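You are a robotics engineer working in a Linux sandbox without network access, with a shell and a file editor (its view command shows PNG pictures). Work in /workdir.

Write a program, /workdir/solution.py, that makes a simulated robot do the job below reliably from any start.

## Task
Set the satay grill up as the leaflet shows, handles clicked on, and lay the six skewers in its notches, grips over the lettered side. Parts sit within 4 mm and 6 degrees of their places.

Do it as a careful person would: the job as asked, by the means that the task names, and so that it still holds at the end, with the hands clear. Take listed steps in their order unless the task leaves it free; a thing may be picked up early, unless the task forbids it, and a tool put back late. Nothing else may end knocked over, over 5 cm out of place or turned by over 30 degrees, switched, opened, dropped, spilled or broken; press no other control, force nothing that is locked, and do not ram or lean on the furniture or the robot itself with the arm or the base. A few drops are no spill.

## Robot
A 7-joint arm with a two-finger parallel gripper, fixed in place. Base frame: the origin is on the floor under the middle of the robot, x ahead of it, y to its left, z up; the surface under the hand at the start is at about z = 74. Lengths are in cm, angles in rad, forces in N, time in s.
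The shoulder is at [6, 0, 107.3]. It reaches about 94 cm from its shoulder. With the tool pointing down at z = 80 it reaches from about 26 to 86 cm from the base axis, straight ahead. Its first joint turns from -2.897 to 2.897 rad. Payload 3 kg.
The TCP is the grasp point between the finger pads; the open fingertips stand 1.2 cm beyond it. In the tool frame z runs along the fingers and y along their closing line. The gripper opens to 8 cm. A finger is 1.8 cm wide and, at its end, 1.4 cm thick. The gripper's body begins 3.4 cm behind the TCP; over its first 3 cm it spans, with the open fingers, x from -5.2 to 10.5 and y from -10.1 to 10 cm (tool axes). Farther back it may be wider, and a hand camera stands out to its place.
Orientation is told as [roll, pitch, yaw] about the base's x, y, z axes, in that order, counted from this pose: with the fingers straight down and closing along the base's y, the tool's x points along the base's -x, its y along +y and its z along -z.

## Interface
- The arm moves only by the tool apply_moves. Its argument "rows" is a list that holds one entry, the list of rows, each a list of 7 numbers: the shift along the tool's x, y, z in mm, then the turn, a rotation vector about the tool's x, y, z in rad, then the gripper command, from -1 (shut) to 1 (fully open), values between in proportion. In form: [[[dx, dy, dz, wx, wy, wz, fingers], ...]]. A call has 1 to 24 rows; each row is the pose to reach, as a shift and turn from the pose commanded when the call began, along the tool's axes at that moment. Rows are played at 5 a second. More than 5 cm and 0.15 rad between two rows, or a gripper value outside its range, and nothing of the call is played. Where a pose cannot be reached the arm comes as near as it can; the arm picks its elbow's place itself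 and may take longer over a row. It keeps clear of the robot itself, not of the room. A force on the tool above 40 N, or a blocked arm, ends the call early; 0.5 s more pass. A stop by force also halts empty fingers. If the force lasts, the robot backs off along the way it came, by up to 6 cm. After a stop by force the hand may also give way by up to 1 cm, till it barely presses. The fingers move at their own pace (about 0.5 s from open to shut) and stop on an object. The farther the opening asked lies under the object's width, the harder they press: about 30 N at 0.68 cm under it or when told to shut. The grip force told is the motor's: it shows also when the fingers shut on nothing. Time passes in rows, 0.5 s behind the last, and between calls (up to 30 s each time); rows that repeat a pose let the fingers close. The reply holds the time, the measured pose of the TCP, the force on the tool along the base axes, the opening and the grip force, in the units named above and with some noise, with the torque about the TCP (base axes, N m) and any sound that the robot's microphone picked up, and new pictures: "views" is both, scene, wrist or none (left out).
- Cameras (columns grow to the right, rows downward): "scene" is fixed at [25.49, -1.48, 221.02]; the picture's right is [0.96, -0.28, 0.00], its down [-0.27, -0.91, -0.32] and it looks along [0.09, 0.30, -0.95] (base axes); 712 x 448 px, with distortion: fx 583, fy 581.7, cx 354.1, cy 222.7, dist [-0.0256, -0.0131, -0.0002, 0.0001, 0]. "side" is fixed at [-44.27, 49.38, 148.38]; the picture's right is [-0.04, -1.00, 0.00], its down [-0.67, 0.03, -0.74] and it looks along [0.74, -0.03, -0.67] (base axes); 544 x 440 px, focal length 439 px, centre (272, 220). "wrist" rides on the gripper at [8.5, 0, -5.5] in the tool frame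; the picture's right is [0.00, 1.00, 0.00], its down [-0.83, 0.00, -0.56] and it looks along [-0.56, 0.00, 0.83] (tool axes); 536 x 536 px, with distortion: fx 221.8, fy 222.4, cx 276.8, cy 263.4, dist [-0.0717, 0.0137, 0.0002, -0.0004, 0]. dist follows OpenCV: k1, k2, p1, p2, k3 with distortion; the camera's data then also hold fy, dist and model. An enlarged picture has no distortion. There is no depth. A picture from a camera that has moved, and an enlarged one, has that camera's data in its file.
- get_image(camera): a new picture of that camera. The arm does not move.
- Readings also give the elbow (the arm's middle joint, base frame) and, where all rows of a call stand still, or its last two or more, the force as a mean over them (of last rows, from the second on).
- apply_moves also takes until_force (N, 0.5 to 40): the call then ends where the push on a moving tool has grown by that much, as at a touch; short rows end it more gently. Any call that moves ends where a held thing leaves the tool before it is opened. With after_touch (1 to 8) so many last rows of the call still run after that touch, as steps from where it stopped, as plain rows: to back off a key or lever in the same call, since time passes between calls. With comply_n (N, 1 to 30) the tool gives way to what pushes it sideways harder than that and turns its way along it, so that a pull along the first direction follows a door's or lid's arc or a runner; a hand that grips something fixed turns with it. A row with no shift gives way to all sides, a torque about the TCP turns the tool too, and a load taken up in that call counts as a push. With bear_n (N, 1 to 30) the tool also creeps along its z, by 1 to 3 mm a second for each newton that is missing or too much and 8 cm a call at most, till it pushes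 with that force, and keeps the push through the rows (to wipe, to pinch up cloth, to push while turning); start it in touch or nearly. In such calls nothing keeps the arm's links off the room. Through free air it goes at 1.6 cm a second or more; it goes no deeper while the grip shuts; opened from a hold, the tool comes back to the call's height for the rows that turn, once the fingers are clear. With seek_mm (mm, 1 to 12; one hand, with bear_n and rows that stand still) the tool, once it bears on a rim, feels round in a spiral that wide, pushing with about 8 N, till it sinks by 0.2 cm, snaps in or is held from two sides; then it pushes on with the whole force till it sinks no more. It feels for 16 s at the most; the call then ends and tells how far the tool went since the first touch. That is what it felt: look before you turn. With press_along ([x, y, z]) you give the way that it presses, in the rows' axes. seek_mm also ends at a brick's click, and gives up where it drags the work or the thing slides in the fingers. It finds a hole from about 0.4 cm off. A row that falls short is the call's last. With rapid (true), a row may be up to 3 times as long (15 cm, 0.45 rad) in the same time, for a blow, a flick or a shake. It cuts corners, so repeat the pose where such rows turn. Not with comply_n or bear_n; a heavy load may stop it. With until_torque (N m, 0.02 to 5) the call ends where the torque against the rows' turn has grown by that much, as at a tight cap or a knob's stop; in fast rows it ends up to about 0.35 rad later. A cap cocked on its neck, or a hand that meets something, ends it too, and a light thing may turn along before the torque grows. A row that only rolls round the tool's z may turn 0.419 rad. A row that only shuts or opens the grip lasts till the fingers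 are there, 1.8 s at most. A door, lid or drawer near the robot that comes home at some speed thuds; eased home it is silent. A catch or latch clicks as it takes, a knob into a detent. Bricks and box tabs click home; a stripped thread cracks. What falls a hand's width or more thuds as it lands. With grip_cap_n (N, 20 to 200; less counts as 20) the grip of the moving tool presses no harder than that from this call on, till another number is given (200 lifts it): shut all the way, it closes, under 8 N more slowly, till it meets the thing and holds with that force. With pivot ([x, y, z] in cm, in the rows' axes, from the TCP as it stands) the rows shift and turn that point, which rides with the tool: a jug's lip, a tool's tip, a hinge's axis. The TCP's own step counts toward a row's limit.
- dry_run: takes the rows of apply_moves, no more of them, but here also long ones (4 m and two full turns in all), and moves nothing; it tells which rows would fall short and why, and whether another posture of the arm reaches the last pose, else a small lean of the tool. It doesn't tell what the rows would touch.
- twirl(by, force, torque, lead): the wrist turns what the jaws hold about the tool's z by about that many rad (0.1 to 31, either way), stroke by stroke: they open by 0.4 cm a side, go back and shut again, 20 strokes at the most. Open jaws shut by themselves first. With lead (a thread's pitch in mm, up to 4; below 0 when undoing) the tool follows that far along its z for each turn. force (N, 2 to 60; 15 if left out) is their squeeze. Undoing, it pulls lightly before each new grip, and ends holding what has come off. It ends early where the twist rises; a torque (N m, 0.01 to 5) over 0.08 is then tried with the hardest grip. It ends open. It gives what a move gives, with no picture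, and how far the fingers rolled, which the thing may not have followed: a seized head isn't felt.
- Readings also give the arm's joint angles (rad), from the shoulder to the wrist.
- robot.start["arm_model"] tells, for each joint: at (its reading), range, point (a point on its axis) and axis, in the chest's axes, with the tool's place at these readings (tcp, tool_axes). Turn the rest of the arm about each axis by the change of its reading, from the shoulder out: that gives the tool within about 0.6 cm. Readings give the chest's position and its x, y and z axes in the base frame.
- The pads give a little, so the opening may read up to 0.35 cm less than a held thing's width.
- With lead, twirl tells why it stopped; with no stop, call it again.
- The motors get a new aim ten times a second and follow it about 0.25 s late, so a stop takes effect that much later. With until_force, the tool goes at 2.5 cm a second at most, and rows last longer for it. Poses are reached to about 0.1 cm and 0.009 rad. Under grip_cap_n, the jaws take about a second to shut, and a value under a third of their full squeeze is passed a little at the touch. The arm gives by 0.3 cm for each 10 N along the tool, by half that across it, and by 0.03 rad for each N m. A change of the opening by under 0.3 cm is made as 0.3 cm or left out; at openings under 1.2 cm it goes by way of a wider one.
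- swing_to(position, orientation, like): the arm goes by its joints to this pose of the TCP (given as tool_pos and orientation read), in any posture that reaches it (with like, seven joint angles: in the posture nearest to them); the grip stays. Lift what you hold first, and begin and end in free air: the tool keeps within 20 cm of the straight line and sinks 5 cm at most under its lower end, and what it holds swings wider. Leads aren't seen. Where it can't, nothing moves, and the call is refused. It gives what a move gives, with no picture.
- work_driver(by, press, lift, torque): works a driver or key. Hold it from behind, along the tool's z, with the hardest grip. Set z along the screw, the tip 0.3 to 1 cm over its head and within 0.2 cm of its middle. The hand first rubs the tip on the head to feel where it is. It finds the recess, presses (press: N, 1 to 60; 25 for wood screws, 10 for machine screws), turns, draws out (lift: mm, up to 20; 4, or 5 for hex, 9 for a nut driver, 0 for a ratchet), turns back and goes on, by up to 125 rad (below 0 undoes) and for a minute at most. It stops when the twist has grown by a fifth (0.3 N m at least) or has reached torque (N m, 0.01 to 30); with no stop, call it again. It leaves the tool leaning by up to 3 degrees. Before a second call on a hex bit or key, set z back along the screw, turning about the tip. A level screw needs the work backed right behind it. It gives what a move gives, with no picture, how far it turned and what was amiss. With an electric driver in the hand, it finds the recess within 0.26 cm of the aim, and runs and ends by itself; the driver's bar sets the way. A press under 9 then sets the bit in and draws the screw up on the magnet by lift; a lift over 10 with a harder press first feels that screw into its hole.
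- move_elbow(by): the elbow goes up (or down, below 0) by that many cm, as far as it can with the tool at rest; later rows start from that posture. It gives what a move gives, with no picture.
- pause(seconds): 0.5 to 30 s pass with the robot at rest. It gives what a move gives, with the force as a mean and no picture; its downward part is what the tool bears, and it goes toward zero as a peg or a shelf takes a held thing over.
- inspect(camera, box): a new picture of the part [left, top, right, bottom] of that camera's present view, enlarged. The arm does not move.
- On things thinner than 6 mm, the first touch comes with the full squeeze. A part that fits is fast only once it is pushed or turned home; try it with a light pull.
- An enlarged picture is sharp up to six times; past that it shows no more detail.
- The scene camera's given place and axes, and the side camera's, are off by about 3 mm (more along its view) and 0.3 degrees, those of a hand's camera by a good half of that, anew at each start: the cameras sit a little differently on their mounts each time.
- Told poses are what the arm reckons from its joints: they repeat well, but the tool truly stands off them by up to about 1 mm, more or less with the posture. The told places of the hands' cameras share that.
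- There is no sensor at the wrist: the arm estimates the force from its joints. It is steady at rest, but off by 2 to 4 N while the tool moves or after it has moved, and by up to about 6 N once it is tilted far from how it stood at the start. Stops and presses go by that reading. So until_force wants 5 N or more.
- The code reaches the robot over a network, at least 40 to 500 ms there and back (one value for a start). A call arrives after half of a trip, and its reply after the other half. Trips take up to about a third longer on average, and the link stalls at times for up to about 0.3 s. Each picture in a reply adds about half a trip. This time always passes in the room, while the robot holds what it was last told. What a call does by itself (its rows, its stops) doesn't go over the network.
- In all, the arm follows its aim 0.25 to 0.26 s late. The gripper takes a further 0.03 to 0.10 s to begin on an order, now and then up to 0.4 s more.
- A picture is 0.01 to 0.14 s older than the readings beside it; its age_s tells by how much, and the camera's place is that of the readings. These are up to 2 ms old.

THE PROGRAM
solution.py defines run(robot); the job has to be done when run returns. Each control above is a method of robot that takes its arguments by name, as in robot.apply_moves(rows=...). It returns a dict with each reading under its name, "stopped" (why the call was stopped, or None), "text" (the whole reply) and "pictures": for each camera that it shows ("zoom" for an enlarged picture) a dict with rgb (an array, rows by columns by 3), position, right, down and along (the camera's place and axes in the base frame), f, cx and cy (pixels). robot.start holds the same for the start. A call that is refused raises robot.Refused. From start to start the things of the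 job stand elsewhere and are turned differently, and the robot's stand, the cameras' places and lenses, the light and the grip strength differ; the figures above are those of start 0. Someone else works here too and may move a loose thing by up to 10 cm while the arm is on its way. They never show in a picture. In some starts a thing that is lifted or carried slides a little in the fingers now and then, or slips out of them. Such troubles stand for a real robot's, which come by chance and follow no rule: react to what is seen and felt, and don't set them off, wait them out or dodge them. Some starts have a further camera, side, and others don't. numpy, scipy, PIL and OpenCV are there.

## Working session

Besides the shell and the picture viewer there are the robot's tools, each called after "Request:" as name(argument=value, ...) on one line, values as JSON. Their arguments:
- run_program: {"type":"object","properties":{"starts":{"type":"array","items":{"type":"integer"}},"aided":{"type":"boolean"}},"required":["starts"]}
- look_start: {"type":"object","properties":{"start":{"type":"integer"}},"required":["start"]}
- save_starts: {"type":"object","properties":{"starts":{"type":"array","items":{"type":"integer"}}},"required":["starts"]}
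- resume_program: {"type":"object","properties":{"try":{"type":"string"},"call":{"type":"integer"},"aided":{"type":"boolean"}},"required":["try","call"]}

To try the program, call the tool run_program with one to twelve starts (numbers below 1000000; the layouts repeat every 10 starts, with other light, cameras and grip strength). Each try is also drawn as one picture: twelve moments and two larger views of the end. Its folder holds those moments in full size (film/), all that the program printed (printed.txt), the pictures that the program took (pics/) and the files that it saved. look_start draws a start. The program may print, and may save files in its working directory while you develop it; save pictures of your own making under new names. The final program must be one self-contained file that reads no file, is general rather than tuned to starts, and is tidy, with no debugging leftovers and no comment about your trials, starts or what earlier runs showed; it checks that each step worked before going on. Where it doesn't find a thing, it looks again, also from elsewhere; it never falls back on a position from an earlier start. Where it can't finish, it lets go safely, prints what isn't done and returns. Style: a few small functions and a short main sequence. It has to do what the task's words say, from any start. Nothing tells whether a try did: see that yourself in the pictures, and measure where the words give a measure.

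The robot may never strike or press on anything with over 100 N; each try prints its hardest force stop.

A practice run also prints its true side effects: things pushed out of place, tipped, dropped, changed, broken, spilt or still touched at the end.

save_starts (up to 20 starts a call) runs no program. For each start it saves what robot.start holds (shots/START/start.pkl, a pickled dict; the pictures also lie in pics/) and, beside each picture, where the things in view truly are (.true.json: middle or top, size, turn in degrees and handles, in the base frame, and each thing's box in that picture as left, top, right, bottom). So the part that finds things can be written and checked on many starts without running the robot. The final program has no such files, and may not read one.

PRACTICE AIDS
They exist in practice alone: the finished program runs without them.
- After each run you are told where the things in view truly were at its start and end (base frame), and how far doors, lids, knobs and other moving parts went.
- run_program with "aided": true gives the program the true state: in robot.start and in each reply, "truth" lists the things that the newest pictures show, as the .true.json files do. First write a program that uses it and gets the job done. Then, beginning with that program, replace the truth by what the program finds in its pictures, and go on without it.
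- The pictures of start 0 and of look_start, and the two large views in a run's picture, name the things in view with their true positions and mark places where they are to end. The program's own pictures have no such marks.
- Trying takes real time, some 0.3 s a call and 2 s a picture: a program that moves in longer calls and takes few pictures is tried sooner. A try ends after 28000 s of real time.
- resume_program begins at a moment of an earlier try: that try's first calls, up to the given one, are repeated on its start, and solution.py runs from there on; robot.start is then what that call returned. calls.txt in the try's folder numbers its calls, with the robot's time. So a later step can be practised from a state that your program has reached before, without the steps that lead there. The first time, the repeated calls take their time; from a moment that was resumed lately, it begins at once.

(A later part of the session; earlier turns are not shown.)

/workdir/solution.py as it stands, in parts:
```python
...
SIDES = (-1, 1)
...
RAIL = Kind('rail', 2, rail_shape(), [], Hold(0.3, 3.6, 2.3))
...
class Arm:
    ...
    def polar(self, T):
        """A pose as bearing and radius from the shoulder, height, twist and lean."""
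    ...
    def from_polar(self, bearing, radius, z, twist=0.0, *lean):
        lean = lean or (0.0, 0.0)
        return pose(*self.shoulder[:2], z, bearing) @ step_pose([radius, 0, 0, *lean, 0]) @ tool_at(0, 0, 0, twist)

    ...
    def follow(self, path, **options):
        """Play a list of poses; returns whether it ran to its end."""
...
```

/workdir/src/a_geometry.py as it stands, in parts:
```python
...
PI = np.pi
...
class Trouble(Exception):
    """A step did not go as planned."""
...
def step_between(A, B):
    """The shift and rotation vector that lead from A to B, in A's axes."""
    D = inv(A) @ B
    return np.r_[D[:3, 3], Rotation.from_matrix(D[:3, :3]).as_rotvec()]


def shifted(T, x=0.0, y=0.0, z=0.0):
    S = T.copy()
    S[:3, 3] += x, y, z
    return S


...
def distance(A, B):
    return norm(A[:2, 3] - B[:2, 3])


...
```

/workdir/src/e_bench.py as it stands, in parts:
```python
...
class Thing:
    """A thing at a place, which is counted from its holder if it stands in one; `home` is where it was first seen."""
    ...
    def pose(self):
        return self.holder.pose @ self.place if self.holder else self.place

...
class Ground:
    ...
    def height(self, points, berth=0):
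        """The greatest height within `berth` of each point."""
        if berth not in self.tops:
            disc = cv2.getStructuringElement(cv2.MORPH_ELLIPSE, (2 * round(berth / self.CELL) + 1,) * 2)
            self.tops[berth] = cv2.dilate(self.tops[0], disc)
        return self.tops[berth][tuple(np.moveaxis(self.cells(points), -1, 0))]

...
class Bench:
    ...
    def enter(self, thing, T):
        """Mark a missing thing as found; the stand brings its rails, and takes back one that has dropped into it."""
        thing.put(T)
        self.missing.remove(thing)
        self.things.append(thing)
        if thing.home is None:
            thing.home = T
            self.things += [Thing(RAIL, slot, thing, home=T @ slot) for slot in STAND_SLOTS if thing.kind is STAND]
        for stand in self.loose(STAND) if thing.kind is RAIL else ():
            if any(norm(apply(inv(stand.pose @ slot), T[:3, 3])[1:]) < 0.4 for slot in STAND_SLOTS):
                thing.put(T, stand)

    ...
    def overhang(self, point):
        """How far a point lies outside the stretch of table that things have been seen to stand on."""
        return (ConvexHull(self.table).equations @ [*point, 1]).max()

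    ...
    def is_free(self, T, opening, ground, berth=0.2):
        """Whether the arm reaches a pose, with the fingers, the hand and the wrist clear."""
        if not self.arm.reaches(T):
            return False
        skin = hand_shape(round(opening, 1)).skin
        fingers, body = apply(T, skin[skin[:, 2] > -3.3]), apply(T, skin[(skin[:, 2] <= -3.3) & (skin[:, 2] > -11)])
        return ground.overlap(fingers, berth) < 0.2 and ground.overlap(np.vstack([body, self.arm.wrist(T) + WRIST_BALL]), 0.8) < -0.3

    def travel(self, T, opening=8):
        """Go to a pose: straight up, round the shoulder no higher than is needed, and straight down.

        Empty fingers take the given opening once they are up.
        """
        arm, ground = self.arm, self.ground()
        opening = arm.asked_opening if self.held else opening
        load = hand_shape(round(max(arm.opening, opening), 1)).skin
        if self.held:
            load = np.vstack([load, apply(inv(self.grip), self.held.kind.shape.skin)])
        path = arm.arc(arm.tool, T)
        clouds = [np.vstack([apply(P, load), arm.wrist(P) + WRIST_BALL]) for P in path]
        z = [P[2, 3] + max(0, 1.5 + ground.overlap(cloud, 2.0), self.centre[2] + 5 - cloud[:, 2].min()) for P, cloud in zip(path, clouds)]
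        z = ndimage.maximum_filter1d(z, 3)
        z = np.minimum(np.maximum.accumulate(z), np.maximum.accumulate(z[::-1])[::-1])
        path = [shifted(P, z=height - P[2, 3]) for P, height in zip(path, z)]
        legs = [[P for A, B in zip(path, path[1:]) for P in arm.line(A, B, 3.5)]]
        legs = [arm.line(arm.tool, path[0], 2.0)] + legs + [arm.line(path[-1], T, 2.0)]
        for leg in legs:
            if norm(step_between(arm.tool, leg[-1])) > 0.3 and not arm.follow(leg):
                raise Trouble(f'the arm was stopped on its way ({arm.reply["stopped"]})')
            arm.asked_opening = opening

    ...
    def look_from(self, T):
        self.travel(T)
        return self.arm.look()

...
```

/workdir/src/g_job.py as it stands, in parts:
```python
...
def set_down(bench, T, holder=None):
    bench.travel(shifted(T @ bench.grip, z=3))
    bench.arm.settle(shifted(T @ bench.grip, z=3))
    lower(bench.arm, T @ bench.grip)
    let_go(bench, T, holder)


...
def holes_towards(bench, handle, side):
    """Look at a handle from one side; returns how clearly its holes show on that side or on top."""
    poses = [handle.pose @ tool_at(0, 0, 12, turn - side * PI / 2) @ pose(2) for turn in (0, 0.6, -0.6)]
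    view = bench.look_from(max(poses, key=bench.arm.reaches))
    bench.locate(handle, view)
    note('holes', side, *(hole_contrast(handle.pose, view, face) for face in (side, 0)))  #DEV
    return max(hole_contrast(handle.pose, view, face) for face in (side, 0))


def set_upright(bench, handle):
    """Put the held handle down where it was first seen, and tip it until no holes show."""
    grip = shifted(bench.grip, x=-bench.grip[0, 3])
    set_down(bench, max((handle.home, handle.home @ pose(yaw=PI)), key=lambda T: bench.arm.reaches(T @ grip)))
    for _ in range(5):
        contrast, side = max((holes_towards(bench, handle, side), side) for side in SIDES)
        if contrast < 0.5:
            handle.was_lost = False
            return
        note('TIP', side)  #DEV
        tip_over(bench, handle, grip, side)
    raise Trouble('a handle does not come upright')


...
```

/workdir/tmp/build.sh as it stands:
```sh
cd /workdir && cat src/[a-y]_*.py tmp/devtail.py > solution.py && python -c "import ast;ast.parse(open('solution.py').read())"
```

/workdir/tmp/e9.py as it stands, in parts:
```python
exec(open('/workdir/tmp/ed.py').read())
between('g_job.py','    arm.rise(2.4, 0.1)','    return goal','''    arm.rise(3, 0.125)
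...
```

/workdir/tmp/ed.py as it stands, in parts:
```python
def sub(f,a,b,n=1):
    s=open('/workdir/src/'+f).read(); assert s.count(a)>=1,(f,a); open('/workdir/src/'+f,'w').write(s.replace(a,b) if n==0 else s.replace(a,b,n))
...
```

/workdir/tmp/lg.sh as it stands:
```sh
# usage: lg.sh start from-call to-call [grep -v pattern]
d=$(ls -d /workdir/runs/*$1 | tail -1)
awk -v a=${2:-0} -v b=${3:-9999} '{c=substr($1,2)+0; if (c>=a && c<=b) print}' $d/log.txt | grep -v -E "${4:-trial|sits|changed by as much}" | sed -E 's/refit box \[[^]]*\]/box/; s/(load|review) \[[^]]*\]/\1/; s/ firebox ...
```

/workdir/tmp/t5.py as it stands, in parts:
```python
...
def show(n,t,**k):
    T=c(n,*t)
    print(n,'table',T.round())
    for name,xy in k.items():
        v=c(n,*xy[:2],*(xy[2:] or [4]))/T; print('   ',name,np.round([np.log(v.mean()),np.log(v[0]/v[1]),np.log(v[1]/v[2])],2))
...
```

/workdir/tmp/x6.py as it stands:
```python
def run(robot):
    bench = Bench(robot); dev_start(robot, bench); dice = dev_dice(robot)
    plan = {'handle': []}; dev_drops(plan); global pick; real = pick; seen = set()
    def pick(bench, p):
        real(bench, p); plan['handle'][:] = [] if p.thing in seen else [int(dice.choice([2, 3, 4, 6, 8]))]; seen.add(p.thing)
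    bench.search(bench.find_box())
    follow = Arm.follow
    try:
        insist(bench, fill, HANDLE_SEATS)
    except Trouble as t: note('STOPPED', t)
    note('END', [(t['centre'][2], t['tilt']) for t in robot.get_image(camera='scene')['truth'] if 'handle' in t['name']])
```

```bash
cd /workdir; W=220 sh tmp/lg.sh 045_start24 20 240 | grep -v "finds\|seen\|locate\|box s=\|load s=" | head -60; cat tmp/devtail.py | head -120
```

```text
[22] PLAN handle [25.85 24.12 74.05 163.67 0.1 -0.01] grip [0. 0. 2.4 0. 0. 0.] 3.800 None
[31] pinch handle -0.002 2.130 31.900
[33] FORCED DROP handle [26.77 24.78 81.44 -22.12 0. 180.]
[34] TROUBLE the arm was stopped on its way (None)
[43] PLAN handle [25.88 24.05 74.03 151.33 -0.01 0.03] grip [0. 0. 2.4 0. 0. 0.] 3.800 None
[51] pinch handle 0.044 2.130 31.900
[52] TROUBLE a move was refused (row 1 steps farther than a row can; nothing moved)
[56] PLAN handle [25.76 24.09 74.04 151.53 -0.02 0.07] grip [0. 0. 2.4 0. 0. 0.] 3.800 None
[67] pinch handle 0.024 2.130 32.100
[68] TROUBLE a move was refused (row 1 steps farther than a row can; nothing moved)
[75] PLAN handle [25.79 23.98 74.05 151.69 -0.02 0.11] grip [0. 0. 2.4 0. 0. 0.] 3.800 None
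[86] pinch handle -0.015 2.130 32.400
[98] holes -1 0.004 -0.075
[100] holes 1 0.080 0.033
[102] STRAIGHTEN [-1.885, 0.431, 2.36, 2.358, -0.333, 1.122, 0.271]
[103] PLAN handle [25.88 24.1 74.04 163.68 0.1 -0.03] grip [0. 0. 2.4 0. 0. 0.] 3.800 None
[111] pinch handle 0.007 2.140 32.000
[118] lowered -0.064
[123] reply snap at [46.34 33.19 84.15 -131.01 0.11 -179.89] off [-0.02 -0.04 -1.24 0. -0. 0.] F [-8.5, -5.6, 27.1]
[123] press True 0.040 [-8.5, -5.6, 27.1]
[124] reply at [46.41 33.18 85.97 -131.01 -0.29 -179.6] off [-0.04 -0.06 1.18 0. 0.01 -0.] F [-0.7, 0.7, -2.4]
[124] PLAN handle [13.8 40.06 73.98 11.51 -0.21 -0.01] grip [0. 0. 2.4 0. 0. 0.] 3.800 None
[135] pinch handle 0.041 2.130 32.100
[137] FORCED DROP handle [26.2 41.73 81.53 -160.14 0.5 179.87]
[138] TROUBLE the arm was stopped on its way (None)
[146] PLAN handle [24.12 41.77 74.02 18.46 -0.03 -0.04] grip [0. 0. 2.4 0. 0. 0.] 3.800 None
[157] pinch handle -0.000 2.130 31.900
[169] holes -1 0.056 0.031
[171] holes 1 -0.030 -0.018
[171] PLAN handle [13.77 39.98 73.98 11.41 -0.19 0.02] grip [0. 0. 2.4 0. 0. 0.] 3.800 None
[180] pinch handle -0.086 2.160 32.000
[191] lowered -0.013
[196] reply snap at [71.03 11.9 84.14 -130.61 0.17 -179.77] off [-0.05 -0.01 -1.25 0. -0. 0.] F [-7.0, -1.6, 22.5]
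[196] press True 0.048 [-7.0, -1.6, 22.5]
[197] reply at [70.99 11.91 85.89 -130.5 0. -179.89] off [0.02 0.04 1.25 -0. 0. -0.] F [-0.7, -0.7, -2.7]
[197] END [(81.7, 0), (81.7, 0)]


np.set_printoptions(precision=2, suppress=True, linewidth=200)
DEV = {'truth': {}, 'calls': 0, 'time': 0}
def six(T):
    r = Rotation.from_matrix(T[:3, :3]).as_euler('xyz', degrees=True)
    return np.r_[T[:3, 3], r[::-1]].round(2) + 0.0
def true_pose(t):
    n = t['name']; x, y, z = t['centre']; a = t['yaw'] * DEG
    if 'firebox' in n: return FIREBOX, pose(x, y, z - 5.1, a)
    if 'grate' in n: return GRATE, pose(x, y, z - 2.25, a + PI / 2)
    if 'log' in n: return LOG, pose(x, y, z - 1.7, a + PI / 2)
    if 'handle' in n: return HANDLE, pose(x, y, z - 1.2, a + PI / 2)
    if 'rail' in n: return RAIL, pose(x, y, z - 1.8, a)
    if 'skewer' in n: return (SHRIMP if 'shrimp' in n else VEGETABLE), pose(x, y, z, a + PI / 2) @ pose(2.4)
    return None, None
def note(*items):
    out = []
    for i, item in enumerate(items):
        if isinstance(item, Fit):
            out.append(f'{six(item.pose)} s={item.support:.2f} n={item.points}')
            if i + 1 < len(items) and isinstance(items[i + 1], Kind):
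                kind = items[i + 1]
                near = [(T, t) for t in DEV['truth'] for k, T in [true_pose(t)] if k is kind]
                if near:
                    T, t = min(near, key=lambda p: distance(p[0], item.pose))
                    e = six(inv(T) @ level(item.pose))[:4]
                    e[3] = (e[3] + kind.period / DEG / 2) % (kind.period / DEG) - kind.period / DEG / 2
                    out.append(f"err={e.round(1) + 0.0}" + (f" tilt={t['tilt']}" if t.get('tilt') else ''))
        elif isinstance(item, Kind): out.append(item.name)
        elif isinstance(item, np.ndarray) and item.shape == (4, 4): out.append(str(six(item)))
        elif isinstance(item, (float, np.floating)): out.append(f'{item:.3f}')
        else: out.append(str(item))
    line = f"[{DEV['calls']} {DEV['time']:.0f}s] " + ' '.join(' '.join(out).split()).replace('[ ', '[').replace(' ]', ']')
    if DEV.get('offline'): print(line)
    else:
        with open('log.txt', 'a') as f: f.write(line + '\n')
def note_reply(reply, goal):
    DEV['calls'] += 1; DEV['time'] = reply['time']
    extra = [line for line in reply['text'].split('\n') if line.split(':')[0] not in reply and not line.startswith('stops so far')]
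    tool = tool_at(*reply['tool_pos'], *reply['orientation'][::-1]); err = step_between(goal, tool)
    if reply['stopped'] or reply.get('heard') or extra or norm(err[:3]) > 0.4 or norm(err[3:]) > 0.04:
        note('  reply', reply['stopped'] or '', reply.get('heard', ''), ' | '.join(extra)[:170], 'at', tool, 'off', err, 'F', reply['force'], 'q', np.array(reply['joint angles']))
def note_picture(arm, name):
    DEV['calls'] += 1
    import json
    with open('looks.txt', 'a') as f:
        f.write(json.dumps([DEV['calls'], name, arm.opening, arm.tool.tolist(), arm.reply['elbow'], arm.cameras[name].mount.tolist(), dev_state()]) + '\n')
def dev_start(robot, bench):
    import json
    DEV['truth'] = robot.start.get('truth', []); json.dump(DEV['truth'], open('truth.json', 'w'))
    DEV['bench'] = bench
def dev_truth(reply):
    new = reply.get('truth') or []
    if new:
        DEV['truth'] = new
        import json
        with open('truths.txt', 'a') as f: f.write(json.dumps([DEV['calls'], new]) + '\n')
def dev_score(tr):
    B=[true_pose(t)[1] for t in tr if 'firebox' in t['name']][0]
    if DEV.get('bench') and abs(wrap(heading(B) - heading(DEV['bench'].box.pose))) > 2: B = B @ pose(yaw=PI)
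    out = []; worst = 0
    for seat in SEATS:
        P = seat.place.copy()
        if seat.kind is LOG: P[0, 3] = np.sign(P[0, 3]) * (9.3 if abs(P[0, 3]) > 6 else 3.9)
        c = [(T, t) for t in tr for k, T in [true_pose(t)] if k is seat.kind]
        if not c: out.append(seat.kind.name[:4] + '?'); continue
        T, t = min(c, key=lambda p: distance(p[0], B @ P))
        e = (inv(B) @ T)[:3, 3] - P[:3, 3]; a = ((heading(T) - heading(B @ P)) / DEG + seat.kind.period / DEG / 2) % (seat.kind.period / DEG) - seat.kind.period / DEG / 2
        worst = max(worst, norm(e))
        if norm(e) > 0.25 or abs(a) > 3 or t['tilt'] > 3: out.append(f"{seat.kind.name[:4]}{P[0, 3]:.0f} {e.round(1) + 0.0} a{a:.0f} t{t['tilt']}")
    return f'worst {worst:.2f} ' + '; '.join(out[:5])
def dev_end(robot, bench):
    if not robot.start.get('truth'): return note('END')
    tr = []
    for cam in bench.arm.cameras:
        tr += [t for t in robot.get_image(camera=cam).get('truth', []) if t['centre'] not in [u['centre'] for u in tr]]
    note('END', dev_score(tr))
def dev_state():
    b = DEV.get('bench')
    if not b: return None
    ix = lambda t: b.things.index(t) if t in b.things else None
    return dict(things=[(t.kind.name, t.place.tolist(), ix(t.holder)) for t in b.things], held=ix(b.held), grip=b.grip.tolist() if b.held else None, centre=b.centre.tolist())
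def dev_drops(plan):
    """plan: {kind name: list of row numbers after the pick at which the fingers open}"""
    follow = Arm.follow; count = {'rows': 0, 'held': None}
    def dropping(arm, path, **options):
        b = DEV.get('bench'); held = b and b.held
        if held is not count['held']: count.update(rows=0, held=held)
        rows = plan.get(held.kind.name.split()[-1]) if held else None
        if rows and not options and arm.reply['finger_force'] > 2.5:
            k = rows[0] - count['rows']; count['rows'] += len(path)
            if k < len(path):
                rows.pop(0); k = max(k, 0); tool = arm.tool; path = path[:k + 3][:24]
                grip = lambda i: (arm.asked_opening if i < k else min(arm.opening + 1.0, 8)) / 4 - 1
                arm.reply = arm.robot.apply_moves(rows=[[[*(step_between(tool, T) * [10, 10, 10, 1, 1, 1]).tolist(), grip(i)] for i, T in enumerate(path)]])
                DEV['calls'] += 1; note('FORCED DROP', held.kind, path[k])
                follow(arm, [arm.tool] * 2); return False
        return follow(arm, path, **options)
    Arm.follow = dropping
def dev_dice(robot):
    return np.random.default_rng(int(robot.start['pictures']['wrist']['rgb'].sum()))
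```

```bash
cd /workdir; cp -r src old/src_v5; cat tmp/ed.py; python - <<'EOF'
exec(open('/workdir/tmp/ed.py').read())
import re
p='/workdir/src/e_bench.py'; s=open(p).read()
old="""            if norm(step_between(arm.tool, leg[-1])) > 0.3 and not arm.follow(leg):"""
new="""            if norm(step_between(arm.tool, leg[-1]) * [1, 1, 1, 15, 15, 15]) > 0.3 and not arm.follow(leg):"""
assert old in s; s=s.replace(old,new); open(p,'w').write(s)

p='/workdir/src/f_plans.py'; s=open(p).read()
s+='''

def clear_spot(bench):
    """The nearest pose on the table for the held part that is within easy reach and has room all round."""
    arm, ground, grip = bench.arm, bench.ground(), bench.grip
    bearings = arm.polar(bench.box.pose)[0] + np.arange(-1.3, 1.3, 0.04)
    tools = [arm.from_polar(bearing, radius, bench.centre[2] + grip[2, 3], twist)
             for bearing in bearings for radius in range(36, 62, 2) for twist in (0, PI / 2)]
    tools = sorted((T for T in tools if bench.overhang(T[:2, 3]) < -5), key=lambda T: distance(T, arm.tool))
    for room, T in itertools.product((8, 6, 5), tools):
        if ground.height(T[:3, 3], room) < bench.centre[2] + 0.1 and all(
                bench.is_free(T @ pose(0, side * room), 6, ground) for side in SIDES):
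            return T @ inv(grip)
    raise Trouble(f'there is no room for the {bench.held.kind.name}')
'''
open(p,'w').write(s)

p='/workdir/src/g_job.py'; s=open(p).read()
old=s[s.index('def set_upright'):s.index('    for _ in range(5):\n        contrast')]
new='''def set_upright(bench, handle):
    """Put the held handle down in a clear spot, and tip it until no holes show."""
    grip = shifted(bench.grip, x=-bench.grip[0, 3])
    set_down(bench, clear_spot(bench))
'''
s=s.replace(old,new)
old="""    view = bench.look_from(max(poses, key=bench.arm.reaches))"""
new="""    ground = bench.ground()
    view = bench.look_from(max(poses, key=lambda T: bench.is_free(T, 8, ground)))"""
assert old in s; s=s.replace(old,new)
open(p,'w').write(s)
EOF
sh tmp/build.sh; cat tmp/x6.py >> solution.py; grep -n "\.home" src/*.py; cat src/a_geometry.py | head -80
```

```text
def sub(f,a,b,n=1):
    s=open('/workdir/src/'+f).read(); assert s.count(a)>=1,(f,a); open('/workdir/src/'+f,'w').write(s.replace(a,b) if n==0 else s.replace(a,b,n))
def between(f,a,b,new):
    s=open('/workdir/src/'+f).read(); i=s.index(a); j=s.index(b,i+1) if b else len(s); open('/workdir/src/'+f,'w').write(s[:i]+new+s[j:])
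src/e_bench.py:102:        if thing.home is None:
src/e_bench.py:103:            thing.home = T
src/g_job.py:282:            if distance(stand.pose, stand.home) < 1.5:
src/g_job.py:284:            plan = plan_slide(bench, stand, [(stand.home - stand.pose)[:2, 3]], bench.ground(stand))
"""Sets up the satay grill: handles, grate, charcoal, rails and skewers, in the leaflet's order.

Lengths are in cm, angles in rad, poses are 4 x 4 matrices in the base frame.
"""
import itertools
from contextlib import suppress
from dataclasses import dataclass, field, replace
from functools import lru_cache

import cv2
import numpy as np
from numpy.linalg import inv, norm
from scipy import ndimage
from scipy.spatial import ConvexHull
from scipy.spatial.transform import Rotation

PI = np.pi
DEG = PI / 180


class Trouble(Exception):
    """A step did not go as planned."""


# ---------------------------------------------------------------- poses

def pose(x=0.0, y=0.0, z=0.0, yaw=0.0, pitch=0.0, roll=0.0):
    T = np.eye(4)
    T[:3, :3] = Rotation.from_euler('xyz', [roll, pitch, yaw]).as_matrix()
    T[:3, 3] = x, y, z
    return T


def step_pose(step):
    """The pose made of a shift and a rotation vector."""
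    T = np.eye(4)
    T[:3, :3] = Rotation.from_rotvec(step[3:]).as_matrix()
    T[:3, 3] = step[:3]
    return T


def step_between(A, B):
    """The shift and rotation vector that lead from A to B, in A's axes."""
    D = inv(A) @ B
    return np.r_[D[:3, 3], Rotation.from_matrix(D[:3, :3]).as_rotvec()]


def shifted(T, x=0.0, y=0.0, z=0.0):
    S = T.copy()
    S[:3, 3] += x, y, z
    return S


def apply(T, points):
    return np.asarray(points, float) @ T[:3, :3].T + T[:3, 3]


def heading(T):
    return np.arctan2(T[1, 0], T[0, 0])


def level(T):
    return pose(*T[:3, 3], heading(T))


def wrap(angle):
    return (angle + PI) % (2 * PI) - PI


def unit(v):
    return v / (norm(v, axis=-1, keepdims=True) + 1e-12)


def distance(A, B):
    return norm(A[:2, 3] - B[:2, 3])


# ---------------------------------------------------------------- shapes

@dataclass
```

```bash
cd /workdir; python - <<'EOF'
exec(open('/workdir/tmp/ed.py').read())
sub('f_plans.py', "    raise Trouble(f'there is no room for the {bench.held.kind.name}')\n", "    return bench.taken_from[0]\n")
sub('f_plans.py', 'that is within easy reach and has room all round."""', 'that is within easy reach and has room all round, else the one it had."""')
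sub('e_bench.py', "Thing(RAIL, slot, thing, home=T @ slot)", "Thing(RAIL, slot, thing)")
EOF
sh tmp/build.sh; cat tmp/x6.py >> solution.py
```

```text
(no output)
```

Request:
run_program(starts=[20,21,22,23,24,25,26,27,28,29], aided=true)

```text
start 20: the program ran to its end; ended at 393 s after 235 calls; force stops 1, the hardest at 40 N; side effects: none; picture: runs/046_start20/film.png
truly, at the start (base frame, cm): grill firebox middle [39.8, 41.1, 79.1], turned -46.0 degrees; fire grate middle [20.2, 57.0, 76.2], turned 46.0 degrees; charcoal log middle [9.3, 65.1, 75.7], turned 103.0 degrees; charcoal log middle [36.2, 80.6, 75.7], turned 87.0 degrees; charcoal log middle [12.3, 75.1, 75.7], turned -147.0 degrees; charcoal log middle [23.5, 80.1, 75.7], turned 25.0 degrees; notched rail middle [27.5, 29.0, 76.3], turned -41.0 degrees; notched rail middle [30.3, 32.3, 76.3], turned -41.0 degrees; shrimp skewer middle [47.5, 7.2, 75.4], turned -123.0 degrees; vegetable skewer middle [72.4, 19.7, 75.6], turned -150.0 degrees; shrimp skewer middle [56.6, 9.7, 75.5], turned 45.0 degrees; shrimp skewer middle [60.2, 13.3, 75.5], turned 45.0 degrees; vegetable skewer middle [67.7, 38.6, 74.8], turned -143.0 degrees; shrimp skewer middle [63.8, 16.9, 75.5], turned 45.0 degrees; grill handle middle [-5.2, 65.8, 75.2], turned -88.0 degrees; grill handle middle [3.4, 53.8, 75.2], turned 150.0 degrees
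truly, at the end (base frame, cm): grill firebox middle [39.9, 41.0, 79.1], turned -46.0 degrees; fire grate middle [18.6, 51.8, 76.2], turned 46.0 degrees; charcoal log middle [9.3, 65.4, 75.7], turned 105.0 degrees; charcoal log middle [36.2, 80.6, 75.7], turned 87.0 degrees; charcoal log middle [12.3, 75.1, 75.7], turned -147.0 degrees; charcoal log middle [23.5, 80.1, 75.7], turned 25.0 degrees; notched rail middle [27.5, 29.0, 76.3], turned -41.0 degrees; notched rail middle [30.3, 32.3, 76.3], turned -41.0 degrees; shrimp skewer middle [47.5, 7.2, 75.4], turned -123.0 degrees; vegetable skewer middle [72.4, 19.7, 75.6], turned -150.0 degrees; shrimp skewer middle [56.6, 9.7, 75.5], turned 45.0 degrees; shrimp skewer middle [60.2, 13.3, 75.5], turned 45.0 degrees; vegetable skewer middle [67.7, 38.6, 74.8], turned -143.0 degrees; shrimp skewer middle [63.8, 16.9, 75.5], turned 45.0 degrees; grill handle middle [51.1, 30.2, 83.0], turned -46.0 degrees; grill handle middle [28.5, 52.7, 81.7], turned 135.0 degrees
Trying again: the arm was stopped on its way (None)
Trying again: the arm was stopped on its way (None)
Trying again: a handle does not click on
Trying again: the handle was not caught
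Trying again: the handle was not caught
Trying again: the handle was not caught
Trying again: the handle was not caught

start 21: the program ran to its end; ended at 406 s after 216 calls; force stops 0; side effects: none; picture: runs/046_start21/film.png
truly, at the start (base frame, cm): grill firebox middle [55.6, 33.3, 79.1], turned -47.0 degrees; fire grate middle [35.1, 54.7, 76.2], turned 60.0 degrees; charcoal log middle [18.4, 62.1, 75.7], turned -41.0 degrees; charcoal log middle [37.6, 77.9, 75.7], turned -71.0 degrees; charcoal log middle [22.8, 72.0, 75.7], turned 49.0 degrees; charcoal log middle [55.1, 50.7, 75.7], turned -134.0 degrees; notched rail middle [42.2, 22.3, 76.3], turned -46.0 degrees; notched rail middle [45.4, 25.4, 76.3], turned -46.0 degrees; shrimp skewer middle [64.1, -4.0, 75.1], turned -128.0 degrees; vegetable skewer middle [81.6, 13.4, 75.6], turned 45.0 degrees; shrimp skewer middle [70.7, 2.6, 75.5], turned 45.0 degrees; shrimp skewer middle [74.4, 6.2, 75.5], turned 45.0 degrees; vegetable skewer middle [86.1, 15.4, 75.6], turned -132.0 degrees; shrimp skewer middle [78.0, 9.8, 75.5], turned 45.0 degrees; grill handle middle [9.8, 56.2, 75.2], turned 31.0 degrees; grill handle middle [18.1, 44.9, 75.2], turned 59.0 degrees
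truly, at the end (base frame, cm): grill firebox middle [55.6, 33.3, 79.1], turned -47.0 degrees; fire grate middle [35.1, 54.7, 76.2], turned 60.0 degrees; charcoal log middle [18.4, 62.2, 75.7], turned -42.0 degrees; charcoal log middle [37.6, 77.9, 75.7], turned -71.0 degrees; charcoal log middle [22.8, 72.0, 75.7], turned 49.0 degrees; charcoal log middle [55.1, 50.7, 75.7], turned -134.0 degrees; notched rail middle [42.2, 22.3, 76.3], turned -46.0 degrees; notched rail middle [45.4, 25.4, 76.3], turned -46.0 degrees; shrimp skewer middle [64.1, -4.0, 75.1], turned -128.0 degrees; vegetable skewer middle [81.6, 13.4, 75.6], turned 45.0 degrees; shrimp skewer middle [70.7, 2.6, 75.5], turned 45.0 degrees; shrimp skewer middle [74.4, 6.2, 75.5], turned 45.0 degrees; vegetable skewer middle [86.1, 15.4, 75.6], turned -132.0 degrees; shrimp skewer middle [78.0, 9.8, 75.5], turned 45.0 degrees; grill handle middle [66.6, 21.3, 81.7], turned -47.0 degrees; grill handle middle [44.6, 45.3, 81.7], turned -48.0 degrees
Trying again: the arm was stopped on its way (None)
Trying again: the arm was stopped on its way (None)
Trying again: the arm was stopped on its way (stopped in row 3: the held thing left the tool; the commanded pose is now the measured one)

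start 22: the program ran to its end; ended at 270 s after 164 calls; force stops 0; side effects: none; picture: runs/046_start22/film.png
truly, at the start (base frame, cm): grill firebox middle [46.8, 34.4, 79.1], turned -51.0 degrees; fire grate middle [28.2, 53.8, 76.2], turned 49.0 degrees; charcoal log middle [5.3, 55.6, 75.7], turned -61.0 degrees; charcoal log middle [43.1, 79.4, 75.7], turned -140.0 degrees; charcoal log middle [37.4, 74.4, 75.7], turned -138.0 degrees; charcoal log middle [58.0, 48.3, 75.7], turned 3.0 degrees; notched rail middle [37.1, 17.5, 76.3], turned -50.0 degrees; notched rail middle [40.4, 20.3, 76.3], turned -50.0 degrees; shrimp skewer middle [58.3, -5.4, 75.1], turned -142.0 degrees; vegetable skewer middle [75.6, 11.9, 75.6], turned 40.0 degrees; shrimp skewer middle [63.8, 2.1, 75.5], turned 40.0 degrees; shrimp skewer middle [67.7, 5.4, 75.5], turned 40.0 degrees; vegetable skewer middle [72.2, 37.4, 74.8], turned -136.0 degrees; shrimp skewer middle [71.7, 8.7, 75.5], turned 40.0 degrees; grill handle middle [16.0, 39.3, 75.2], turned 79.0 degrees; grill handle middle [17.9, 60.5, 75.2], turned 118.0 degrees
truly, at the end (base frame, cm): grill firebox middle [46.8, 34.4, 79.1], turned -51.0 degrees; fire grate middle [28.2, 53.8, 76.2], turned 49.0 degrees; charcoal log middle [5.3, 55.6, 75.7], turned -61.0 degrees; charcoal log middle [43.1, 79.4, 75.7], turned -140.0 degrees; charcoal log middle [37.4, 74.4, 75.7], turned -138.0 degrees; charcoal log middle [58.0, 48.3, 75.7], turned 3.0 degrees; notched rail middle [37.1, 17.5, 76.3], turned -50.0 degrees; notched rail middle [40.4, 20.3, 76.3], turned -50.0 degrees; shrimp skewer middle [58.3, -5.4, 75.1], turned -142.0 degrees; vegetable skewer middle [75.6, 11.9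, 75.6], turned 40.0 degrees; shrimp skewer middle [63.8, 2.1, 75.5], turned 40.0 degrees; shrimp skewer middle [67.7, 5.4, 75.5], turned 40.0 degrees; vegetable skewer middle [72.2, 37.4, 74.8], turned -136.0 degrees; shrimp skewer middle [71.7, 8.7, 75.5], turned 40.0 degrees; grill handle middle [36.7, 47.1, 81.7], turned -50.0 degrees; grill handle middle [57.0, 21.6, 81.7], turned 128.0 degrees
Trying again: the arm was stopped on its way (None)
Trying again: the arm was stopped on its way (None)

start 23: the program ran to its end; ended at 263 s after 163 calls; force stops 0; side effects: none; picture: runs/046_start23/film.png
truly, at the start (base frame, cm): grill firebox middle [52.0, 14.6, 79.1], turned -92.0 degrees; fire grate middle [53.0, 41.7, 76.2], turned 0.0 degrees; charcoal log middle [44.5, 60.5, 75.7], turned -143.0 degrees; charcoal log middle [71.4, 32.0, 75.7], turned 77.0 degrees; charcoal log middle [56.3, 57.9, 75.7], turned -175.0 degrees; charcoal log middle [66.7, 57.7, 75.7], turned 74.0 degrees; notched rail middle [35.3, 18.3, 76.3], turned -91.0 degrees; notched rail middle [39.7, 18.2, 76.3], turned -91.0 degrees; shrimp skewer middle [36.0, -12.8, 75.5], turned 2.0 degrees; vegetable skewer middle [69.2, 13.7, 74.8], turned -163.0 degrees; shrimp skewer middle [42.3, -18.3, 75.5], turned -3.0 degrees; shrimp skewer middle [47.4, -18.5, 75.5], turned -3.0 degrees; vegetable skewer middle [60.3, -21.4, 75.6], turned 2.0 degrees; shrimp skewer middle [52.5, -18.7, 75.5], turned -3.0 degrees; grill handle middle [34.4, 48.6, 75.2], turned -21.0 degrees; grill handle middle [33.1, 63.1, 75.2], turned 53.0 degrees
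truly, at the end (base frame, cm): grill firebox middle [52.0, 14.6, 79.1], turned -92.0 degrees; fire grate middle [53.0, 41.7, 76.2], turned 0.0 degrees; charcoal log middle [44.5, 60.5, 75.7], turned -143.0 degrees; charcoal log middle [71.4, 32.0, 75.7], turned 77.0 degrees; charcoal log middle [56.3, 57.9, 75.7], turned -175.0 degrees; charcoal log middle [66.7, 57.7, 75.7], turned 74.0 degrees; notched rail middle [35.3, 18.3, 76.3], turned -91.0 degrees; notched rail middle [39.7, 18.2, 76.3], turned -91.0 degrees; shrimp skewer middle [36.0, -12.8, 75.5], turned 2.0 degrees; vegetable skewer middle [69.2, 13.7, 74.8], turned -163.0 degrees; shrimp skewer middle [42.3, -18.3, 75.5], turned -3.0 degrees; shrimp skewer middle [47.4, -18.5, 75.5], turned -3.0 degrees; vegetable skewer middle [60.3, -21.4, 75.6], turned 2.0 degrees; shrimp skewer middle [52.5, -18.7, 75.5], turned -3.0 degrees; grill handle middle [52.5, 30.9, 81.7], turned -91.0 degrees; grill handle middle [51.6, -1.7, 81.7], turned -92.0 degrees
Trying again: the arm was stopped on its way (None)
Trying again: the arm was stopped on its way (None)

start 24: the program ran to its end; ended at 327 s after 167 calls; force stops 0; side effects: none; picture: runs/046_start24/film.png
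truly, at the start (base frame, cm): grill firebox middle [58.7, 22.5, 79.1], turned -41.0 degrees; fire grate middle [37.7, 39.0, 76.2], turned 48.0 degrees; charcoal log middle [16.9, 55.0, 75.7], turned -80.0 degrees; charcoal log middle [42.0, 71.8, 75.7], turned -67.0 degrees; charcoal log middle [33.5, 63.1, 75.7], turned 123.0 degrees; charcoal log middle [29.2, 50.2, 75.7], turned -68.0 degrees; notched rail middle [42.2, 8.3, 76.3], turned -49.0 degrees; notched rail middle [45.5, 11.2, 76.3], turned -49.0 degrees; shrimp skewer middle [61.3, -14.3, 75.2], turned -135.0 degrees; vegetable skewer middle [82.6, -1.9, 75.6], turned 45.0 degrees; shrimp skewer middle [71.8, -12.7, 75.5], turned 45.0 degrees; shrimp skewer middle [75.4, -9.1, 75.5], turned 45.0 degrees; vegetable skewer middle [86.2, 1.7, 75.6], turned 45.0 degrees; shrimp skewer middle [79.0, -5.5, 75.5], turned 45.0 degrees; grill handle middle [13.9, 40.1, 75.2], turned -78.0 degrees; grill handle middle [25.9, 24.2, 75.2], turned -106.0 degrees
truly, at the end (base frame, cm): grill firebox middle [58.7, 22.5, 79.1], turned -41.0 degrees; fire grate middle [37.7, 39.0, 76.2], turned 48.0 degrees; charcoal log middle [16.9, 55.0, 75.7], turned -80.0 degrees; charcoal log middle [42.0, 71.8, 75.7], turned -67.0 degrees; charcoal log middle [33.5, 63.1, 75.7], turned 123.0 degrees; charcoal log middle [29.2, 50.2, 75.7], turned -68.0 degrees; notched rail middle [42.2, 8.3, 76.3], turned -49.0 degrees; notched rail middle [45.5, 11.2, 76.3], turned -49.0 degrees; shrimp skewer middle [61.3, -14.3, 75.2], turned -135.0 degrees; vegetable skewer middle [82.6, -1.9, 75.6], turned 45.0 degrees; shrimp skewer middle [71.8, -12.7, 75.5], turned 45.0 degrees; shrimp skewer middle [75.4, -9.1, 75.5], turned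 45.0 degrees; vegetable skewer middle [86.2, 1.7, 75.6], turned 45.0 degrees; shrimp skewer middle [79.0, -5.5, 75.5], turned 45.0 degrees; grill handle middle [46.4, 33.2, 81.7], turned -41.0 degrees; grill handle middle [71.0, 11.9, 81.7], turned 139.0 degrees
Trying again: the arm was stopped on its way (None)
Trying again: the arm was stopped on its way (None)

start 25: the program ran to its end; ended at 400 s after 237 calls; force stops 0; side effects: none; picture: runs/046_start25/film.png
truly, at the start (base frame, cm): grill firebox middle [47.7, 41.4, 79.1], turned -40.0 degrees; fire grate middle [31.5, 60.9, 76.2], turned 46.0 degrees; charcoal log middle [5.0, 70.5, 75.7], turned -13.0 degrees; charcoal log middle [19.4, 74.0, 75.7], turned -112.0 degrees; charcoal log middle [51.3, 59.7, 75.7], turned -41.0 degrees; charcoal log middle [44.1, 78.2, 75.7], turned -141.0 degrees; notched rail middle [33.6, 29.8, 76.3], turned -44.0 degrees; notched rail middle [36.6, 33.0, 76.3], turned -44.0 degrees; shrimp skewer middle [60.2, 1.9, 75.5], turned 45.0 degrees; vegetable skewer middle [74.5, 16.4, 75.6], turned 45.0 degrees; shrimp skewer middle [63.8, 5.5, 75.5], turned 45.0 degrees; shrimp skewer middle [67.3, 9.2, 75.5], turned 45.0 degrees; vegetable skewer middle [82.7, 22.6, 75.4], turned -103.0 degrees; shrimp skewer middle [70.9, 12.8, 75.5], turned 45.0 degrees; grill handle middle [9.2, 56.0, 75.2], turned 76.0 degrees; grill handle middle [18.1, 43.9, 75.2], turned 54.0 degrees
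truly, at the end (base frame, cm): grill firebox middle [47.7, 41.4, 79.1], turned -40.0 degrees; fire grate middle [31.5, 60.9, 76.2], turned 46.0 degrees; charcoal log middle [5.0, 70.5, 75.7], turned -13.0 degrees; charcoal log middle [19.4, 74.0, 75.7], turned -112.0 degrees; charcoal log middle [51.3, 59.7, 75.7], turned -41.0 degrees; charcoal log middle [44.1, 78.2, 75.7], turned -141.0 degrees; notched rail middle [33.6, 29.8, 76.3], turned -44.0 degrees; notched rail middle [36.6, 33.0, 76.3], turned -44.0 degrees; shrimp skewer middle [60.2, 1.9, 75.5], turned 45.0 degrees; vegetable skewer middle [74.5, 16.4, 75.6], turned 45.0 degrees; shrimp skewer middle [63.8, 5.5, 75.5], turned 45.0 degrees; shrimp skewer middle [67.3, 9.2, 75.5], turned 45.0 degrees; vegetable skewer middle [82.7, 22.6, 75.4], turned -103.0 degrees; shrimp skewer middle [70.9, 12.8, 75.5], turned 45.0 degrees; grill handle middle [60.2, 31.0, 81.7], turned 141.0 degrees; grill handle middle [35.2, 51.9, 81.7], turned -40.0 degrees
Trying again: the arm was stopped on its way (None)
Trying again: the arm was stopped on its way (stopped in row 1: the held thing left the tool; the commanded pose is now the measured one)
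Trying again: the arm was stopped on its way (stopped in row 3: the held thing left the tool; the commanded pose is now the measured one)
Trying again: the arm was stopped on its way (None)

start 26: the program ran to its end; ended at 452 s after 267 calls; force stops 1, the hardest at 40 N; side effects: none; picture: runs/046_start26/film.png
truly, at the start (base frame, cm): grill firebox middle [41.5, 40.5, 79.1], turned -42.0 degrees; fire grate middle [22.1, 59.9, 76.2], turned 45.0 degrees; charcoal log middle [3.5, 70.9, 75.7], turned -31.0 degrees; charcoal log middle [16.2, 75.3, 75.7], turned -101.0 degrees; charcoal log middle [37.6, 74.4, 75.7], turned -124.0 degrees; charcoal log middle [25.2, 83.9, 75.7], turned 138.0 degrees; notched rail middle [26.3, 30.0, 76.3], turned -47.0 degrees; notched rail middle [29.5, 33.0, 76.3], turned -47.0 degrees; shrimp skewer middle [50.6, 1.2, 75.2], turned 38.0 degrees; vegetable skewer middle [67.2, 19.7, 75.6], turned 47.0 degrees; shrimp skewer middle [56.7, 8.5, 75.5], turned 47.0 degrees; shrimp skewer middle [60.2, 12.2, 75.5], turned 47.0 degrees; vegetable skewer middle [62.1, 40.7, 74.8], turned -116.0 degrees; shrimp skewer middle [63.7, 16.0, 75.5], turned 47.0 degrees; grill handle middle [2.3, 54.5, 75.2], turned 54.0 degrees; grill handle middle [10.6, 44.1, 75.2], turned 67.0 degrees
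truly, at the end (base frame, cm): grill firebox middle [41.5, 40.5, 79.1], turned -42.0 degrees; fire grate middle [22.0, 60.3, 76.2], turned 47.0 degrees; charcoal log middle [3.5, 70.9, 75.7], turned -31.0 degrees; charcoal log middle [16.2, 75.3, 75.7], turned -101.0 degrees; charcoal log middle [37.6, 74.4, 75.7], turned -124.0 degrees; charcoal log middle [25.2, 83.9, 75.7], turned 138.0 degrees; notched rail middle [26.3, 30.0, 76.3], turned -47.0 degrees; notched rail middle [29.5, 33.0, 76.3], turned -47.0 degrees; shrimp skewer middle [50.6, 1.2, 75.2], turned 38.0 degrees; vegetable skewer middle [67.2, 19.7, 75.6], turned 47.0 degrees; shrimp skewer middle [56.7, 8.5, 75.5], turned 47.0 degrees; shrimp skewer middle [60.2, 12.2, 75.5], turned 47.0 degrees; vegetable skewer middle [62.1, 40.7, 74.8], turned -116.0 degrees; shrimp skewer middle [63.7, 16.0, 75.5], turned 47.0 degrees; grill handle middle [53.5, 29.5, 81.7], turned -42.0 degrees; grill handle middle [29.4, 51.5, 81.7], turned -42.0 degrees
Trying again: the arm was stopped on its way (None)
Trying again: the arm was stopped on its way (None)
Trying again: the handle is not where it was
Trying again: the handle is not where it was
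Trying again: the handle was not caught

start 27: the program ran to its end; ended at 288 s after 156 calls; force stops 0; side effects: none; picture: runs/046_start27/film.png
truly, at the start (base frame, cm): grill firebox middle [41.3, 49.9, 79.1], turned -36.0 degrees; fire grate middle [19.9, 65.1, 76.2], turned 44.0 degrees; charcoal log middle [-0.3, 80.8, 75.7], turned 137.0 degrees; charcoal log middle [16.7, 78.6, 75.7], turned 50.0 degrees; charcoal log middle [45.9, 65.3, 75.7], turned -144.0 degrees; charcoal log middle [30.0, 83.1, 75.7], turned 132.0 degrees; notched rail middle [28.7, 35.7, 76.3], turned -45.0 degrees; notched rail middle [31.8, 38.8, 76.3], turned -45.0 degrees; shrimp skewer middle [46.1, 13.1, 74.7], turned 46.0 degrees; vegetable skewer middle [68.1, 29.3, 75.6], turned 51.0 degrees; shrimp skewer middle [58.3, 13.1, 75.5], turned -129.0 degrees; shrimp skewer middle [61.7, 21.4, 75.5], turned 51.0 degrees; vegetable skewer middle [74.7, 31.7, 75.6], turned -138.0 degrees; shrimp skewer middle [64.9, 25.4, 75.5], turned 51.0 degrees; grill handle middle [2.3, 64.5, 75.2], turned 83.0 degrees; grill handle middle [10.4, 48.2, 75.2], turned -137.0 degrees
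truly, at the end (base frame, cm): grill firebox middle [41.3, 49.9, 79.1], turned -36.0 degrees; fire grate middle [19.9, 65.1, 76.2], turned 44.0 degrees; charcoal log middle [-0.3, 80.8, 75.7], turned 137.0 degrees; charcoal log middle [16.7, 78.6, 75.7], turned 50.0 degrees; charcoal log middle [45.9, 65.3, 75.7], turned -144.0 degrees; charcoal log middle [30.0, 83.1, 75.7], turned 132.0 degrees; notched rail middle [28.7, 35.7, 76.3], turned -45.0 degrees; notched rail middle [31.8, 38.8, 76.3], turned -45.0 degrees; shrimp skewer middle [46.1, 13.1, 74.7], turned 46.0 degrees; vegetable skewer middle [68.1, 29.3, 75.6], turned 51.0 degrees; shrimp skewer middle [58.3, 13.1, 75.5], turned -129.0 degrees; shrimp skewer middle [61.7, 21.4, 75.5], turned 51.0 degrees; vegetable skewer middle [74.7, 31.7, 75.6], turned -138.0 degrees; shrimp skewer middle [64.9, 25.4, 75.5], turned 51.0 degrees; grill handle middle [54.4, 40.2, 81.7], turned -37.0 degrees; grill handle middle [28.2, 59.5, 81.7], turned 144.0 degrees
Trying again: the arm was stopped on its way (None)
Trying again: the arm was stopped on its way (None)

start 28: the program ran to its end; ended at 300 s after 170 calls; force stops 0; side effects: none; picture: runs/046_start28/film.png
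truly, at the start (base frame, cm): grill firebox middle [60.0, 15.6, 79.1], turned -94.0 degrees; fire grate middle [58.0, 41.7, 76.2], turned 0.0 degrees; charcoal log middle [49.2, 54.1, 75.7], turned 0.0 degrees; charcoal log middle [55.0, 53.1, 75.7], turned -2.0 degrees; charcoal log middle [62.1, 55.5, 75.7], turned -3.0 degrees; charcoal log middle [73.2, 54.8, 75.7], turned -147.0 degrees; notched rail middle [41.4, 18.1, 76.3], turned -98.0 degrees; notched rail middle [45.8, 17.5, 76.3], turned -98.0 degrees; shrimp skewer middle [40.8, -17.7, 75.5], turned -1.0 degrees; vegetable skewer middle [61.2, -17.9, 75.6], turned -1.0 degrees; shrimp skewer middle [45.9, -17.7, 75.5], turned -1.0 degrees; shrimp skewer middle [51.0, -17.8, 75.5], turned -1.0 degrees; vegetable skewer middle [83.1, -12.5, 74.8], turned 163.0 degrees; shrimp skewer middle [56.1, -17.8, 75.5], turned -1.0 degrees; grill handle middle [57.9, 66.7, 75.2], turned 100.0 degrees; grill handle middle [40.5, 49.2, 75.2], turned 1.0 degrees
truly, at the end (base frame, cm): grill firebox middle [60.0, 15.6, 79.1], turned -94.0 degrees; fire grate middle [58.0, 41.7, 76.2], turned 0.0 degrees; charcoal log middle [49.2, 54.1, 75.7], turned 0.0 degrees; charcoal log middle [55.0, 53.1, 75.7], turned -2.0 degrees; charcoal log middle [62.1, 55.5, 75.7], turned -3.0 degrees; charcoal log middle [73.2, 54.8, 75.7], turned -147.0 degrees; notched rail middle [41.4, 18.1, 76.3], turned -98.0 degrees; notched rail middle [45.8, 17.5, 76.3], turned -98.0 degrees; shrimp skewer middle [40.8, -17.7, 75.5], turned -1.0 degrees; vegetable skewer middle [61.2, -17.9, 75.6], turned -1.0 degrees; shrimp skewer middle [45.9, -17.7, 75.5], turned -1.0 degrees; shrimp skewer middle [51.0, -17.8, 75.5], turned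 -1.0 degrees; vegetable skewer middle [83.1, -12.5, 74.8], turned 163.0 degrees; shrimp skewer middle [56.1, -17.8, 75.5], turned -1.0 degrees; grill handle middle [58.9, -0.7, 81.7], turned 86.0 degrees; grill handle middle [61.2, 31.8, 81.7], turned -94.0 degrees
Trying again: the arm was stopped on its way (None)
Trying again: the arm was stopped on its way (None)

start 29: the program ran to its end; ended at 289 s after 169 calls; force stops 0; side effects: none; picture: runs/046_start29/film.png
truly, at the start (base frame, cm): grill firebox middle [39.6, 45.7, 79.1], turned 137.0 degrees; fire grate middle [15.9, 58.4, 76.2], turned 41.0 degrees; charcoal log middle [-11.6, 60.9, 75.7], turned 38.0 degrees; charcoal log middle [-1.9, 75.0, 75.7], turned 41.0 degrees; charcoal log middle [35.2, 78.9, 75.7], turned 78.0 degrees; charcoal log middle [17.1, 80.9, 75.7], turned -49.0 degrees; notched rail middle [23.8, 24.9, 76.3], turned -44.0 degrees; notched rail middle [26.9, 28.0, 76.3], turned -44.0 degrees; shrimp skewer middle [46.9, 5.8, 75.5], turned 45.0 degrees; vegetable skewer middle [61.2, 20.3, 75.6], turned 45.0 degrees; shrimp skewer middle [50.5, 9.4, 75.5], turned 45.0 degrees; shrimp skewer middle [54.0, 13.0, 75.5], turned 45.0 degrees; vegetable skewer middle [75.8, 29.5, 74.9], turned 101.0 degrees; shrimp skewer middle [57.6, 16.7, 75.5], turned 45.0 degrees; grill handle middle [6.2, 63.3, 75.2], turned 143.0 degrees; grill handle middle [21.5, 41.7, 75.2], turned -137.0 degrees
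truly, at the end (base frame, cm): grill firebox middle [39.6, 45.7, 79.1], turned 137.0 degrees; fire grate middle [15.9, 58.4, 76.2], turned 41.0 degrees; charcoal log middle [-11.6, 60.9, 75.7], turned 38.0 degrees; charcoal log middle [-1.9, 75.0, 75.7], turned 41.0 degrees; charcoal log middle [35.2, 78.9, 75.7], turned 78.0 degrees; charcoal log middle [17.1, 80.9, 75.7], turned -49.0 degrees; notched rail middle [23.8, 24.9, 76.3], turned -44.0 degrees; notched rail middle [26.9, 28.0, 76.3], turned -44.0 degrees; shrimp skewer middle [46.9, 5.8, 75.5], turned 45.0 degrees; vegetable skewer middle [61.2, 20.3, 75.6], turned 45.0 degrees; shrimp skewer middle [50.5, 9.4, 75.5], turned 45.0 degrees; shrimp skewer middle [54.0, 13.0, 75.5], turned 45.0 degrees; vegetable skewer middle [75.8, 29.5, 74.9], turned 101.0 degrees; shrimp skewer middle [57.6, 16.7, 75.5], turned 45.0 degrees; grill handle middle [51.4, 34.5, 81.7], turned -43.0 degrees; grill handle middle [27.7, 56.9, 81.7], turned -43.0 degrees
Trying again: the arm was stopped on its way (None)
Trying again: the arm was stopped on its way (None)
```

```bash
cd /workdir; ls runs | tail -3; for d in runs/046_start*; do echo "== $d"; grep -E "TROUBLE|END|TIP|STOPPED|passed its limit" $d/log.txt | grep -v "on its way (None)" | cut -c1-170 | head; grep -A12 Traceback $d/printed.txt | tail -5; done
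```

```text
046_start27
046_start28
046_start29
== runs/046_start20
[166 273s] reply stopped in row 3: the force on the tool passed its limit at 40 N (the readings are from after the stop); the commanded pose is now the measured one at [5
[171 297s] TROUBLE a handle does not click on
[189 330s] TROUBLE the handle was not caught
[201 346s] TROUBLE the handle was not caught
[213 363s] TROUBLE the handle was not caught
[225 379s] TROUBLE the handle was not caught
[234 393s] TROUBLE the handle was not caught
[234 393s] STOPPED the handle was not caught
[234 393s] END [(83.0, 2), (81.7, 0)]
== runs/046_start21
[136 264s] TIP -1
[156 305s] TROUBLE the arm was stopped on its way (stopped in row 3: the held thing left the tool; the commanded pose is now the measured one)
[215 405s] END [(81.7, 0), (81.7, 0)]
== runs/046_start22
[163 270s] END [(81.7, 0), (81.7, 0)]
== runs/046_start23
[162 262s] END [(81.7, 0), (81.7, 0)]
== runs/046_start24
[166 326s] END [(81.7, 0), (81.7, 0)]
== runs/046_start25
[56 115s] TROUBLE the arm was stopped on its way (stopped in row 1: the held thing left the tool; the commanded pose is now the measured one)
[98 179s] TROUBLE the arm was stopped on its way (stopped in row 3: the held thing left the tool; the commanded pose is now the measured one)
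[197 338s] TIP -1
[236 400s] END [(81.7, 0), (81.7, 0)]
== runs/046_start26
[52 106s] reply stopped in row 1: the force on the tool passed its limit at 40 N (the readings are from after the stop); the commanded pose is now the measured one at [12
[64 128s] TIP -1
[74 151s] TIP -1
[110 215s] TROUBLE the handle is not where it was
[138 262s] TIP 1
[169 312s] TROUBLE the handle is not where it was
[220 388s] TROUBLE the handle was not caught
[266 452s] END [(81.7, 0), (81.7, 0)]
== runs/046_start27
[155 288s] END [(81.7, 0), (81.7, 0)]
== runs/046_start28
[169 300s] END [(81.7, 0), (81.7, 0)]
== runs/046_start29
[168 289s] END [(81.7, 0), (81.7, 0)]
```

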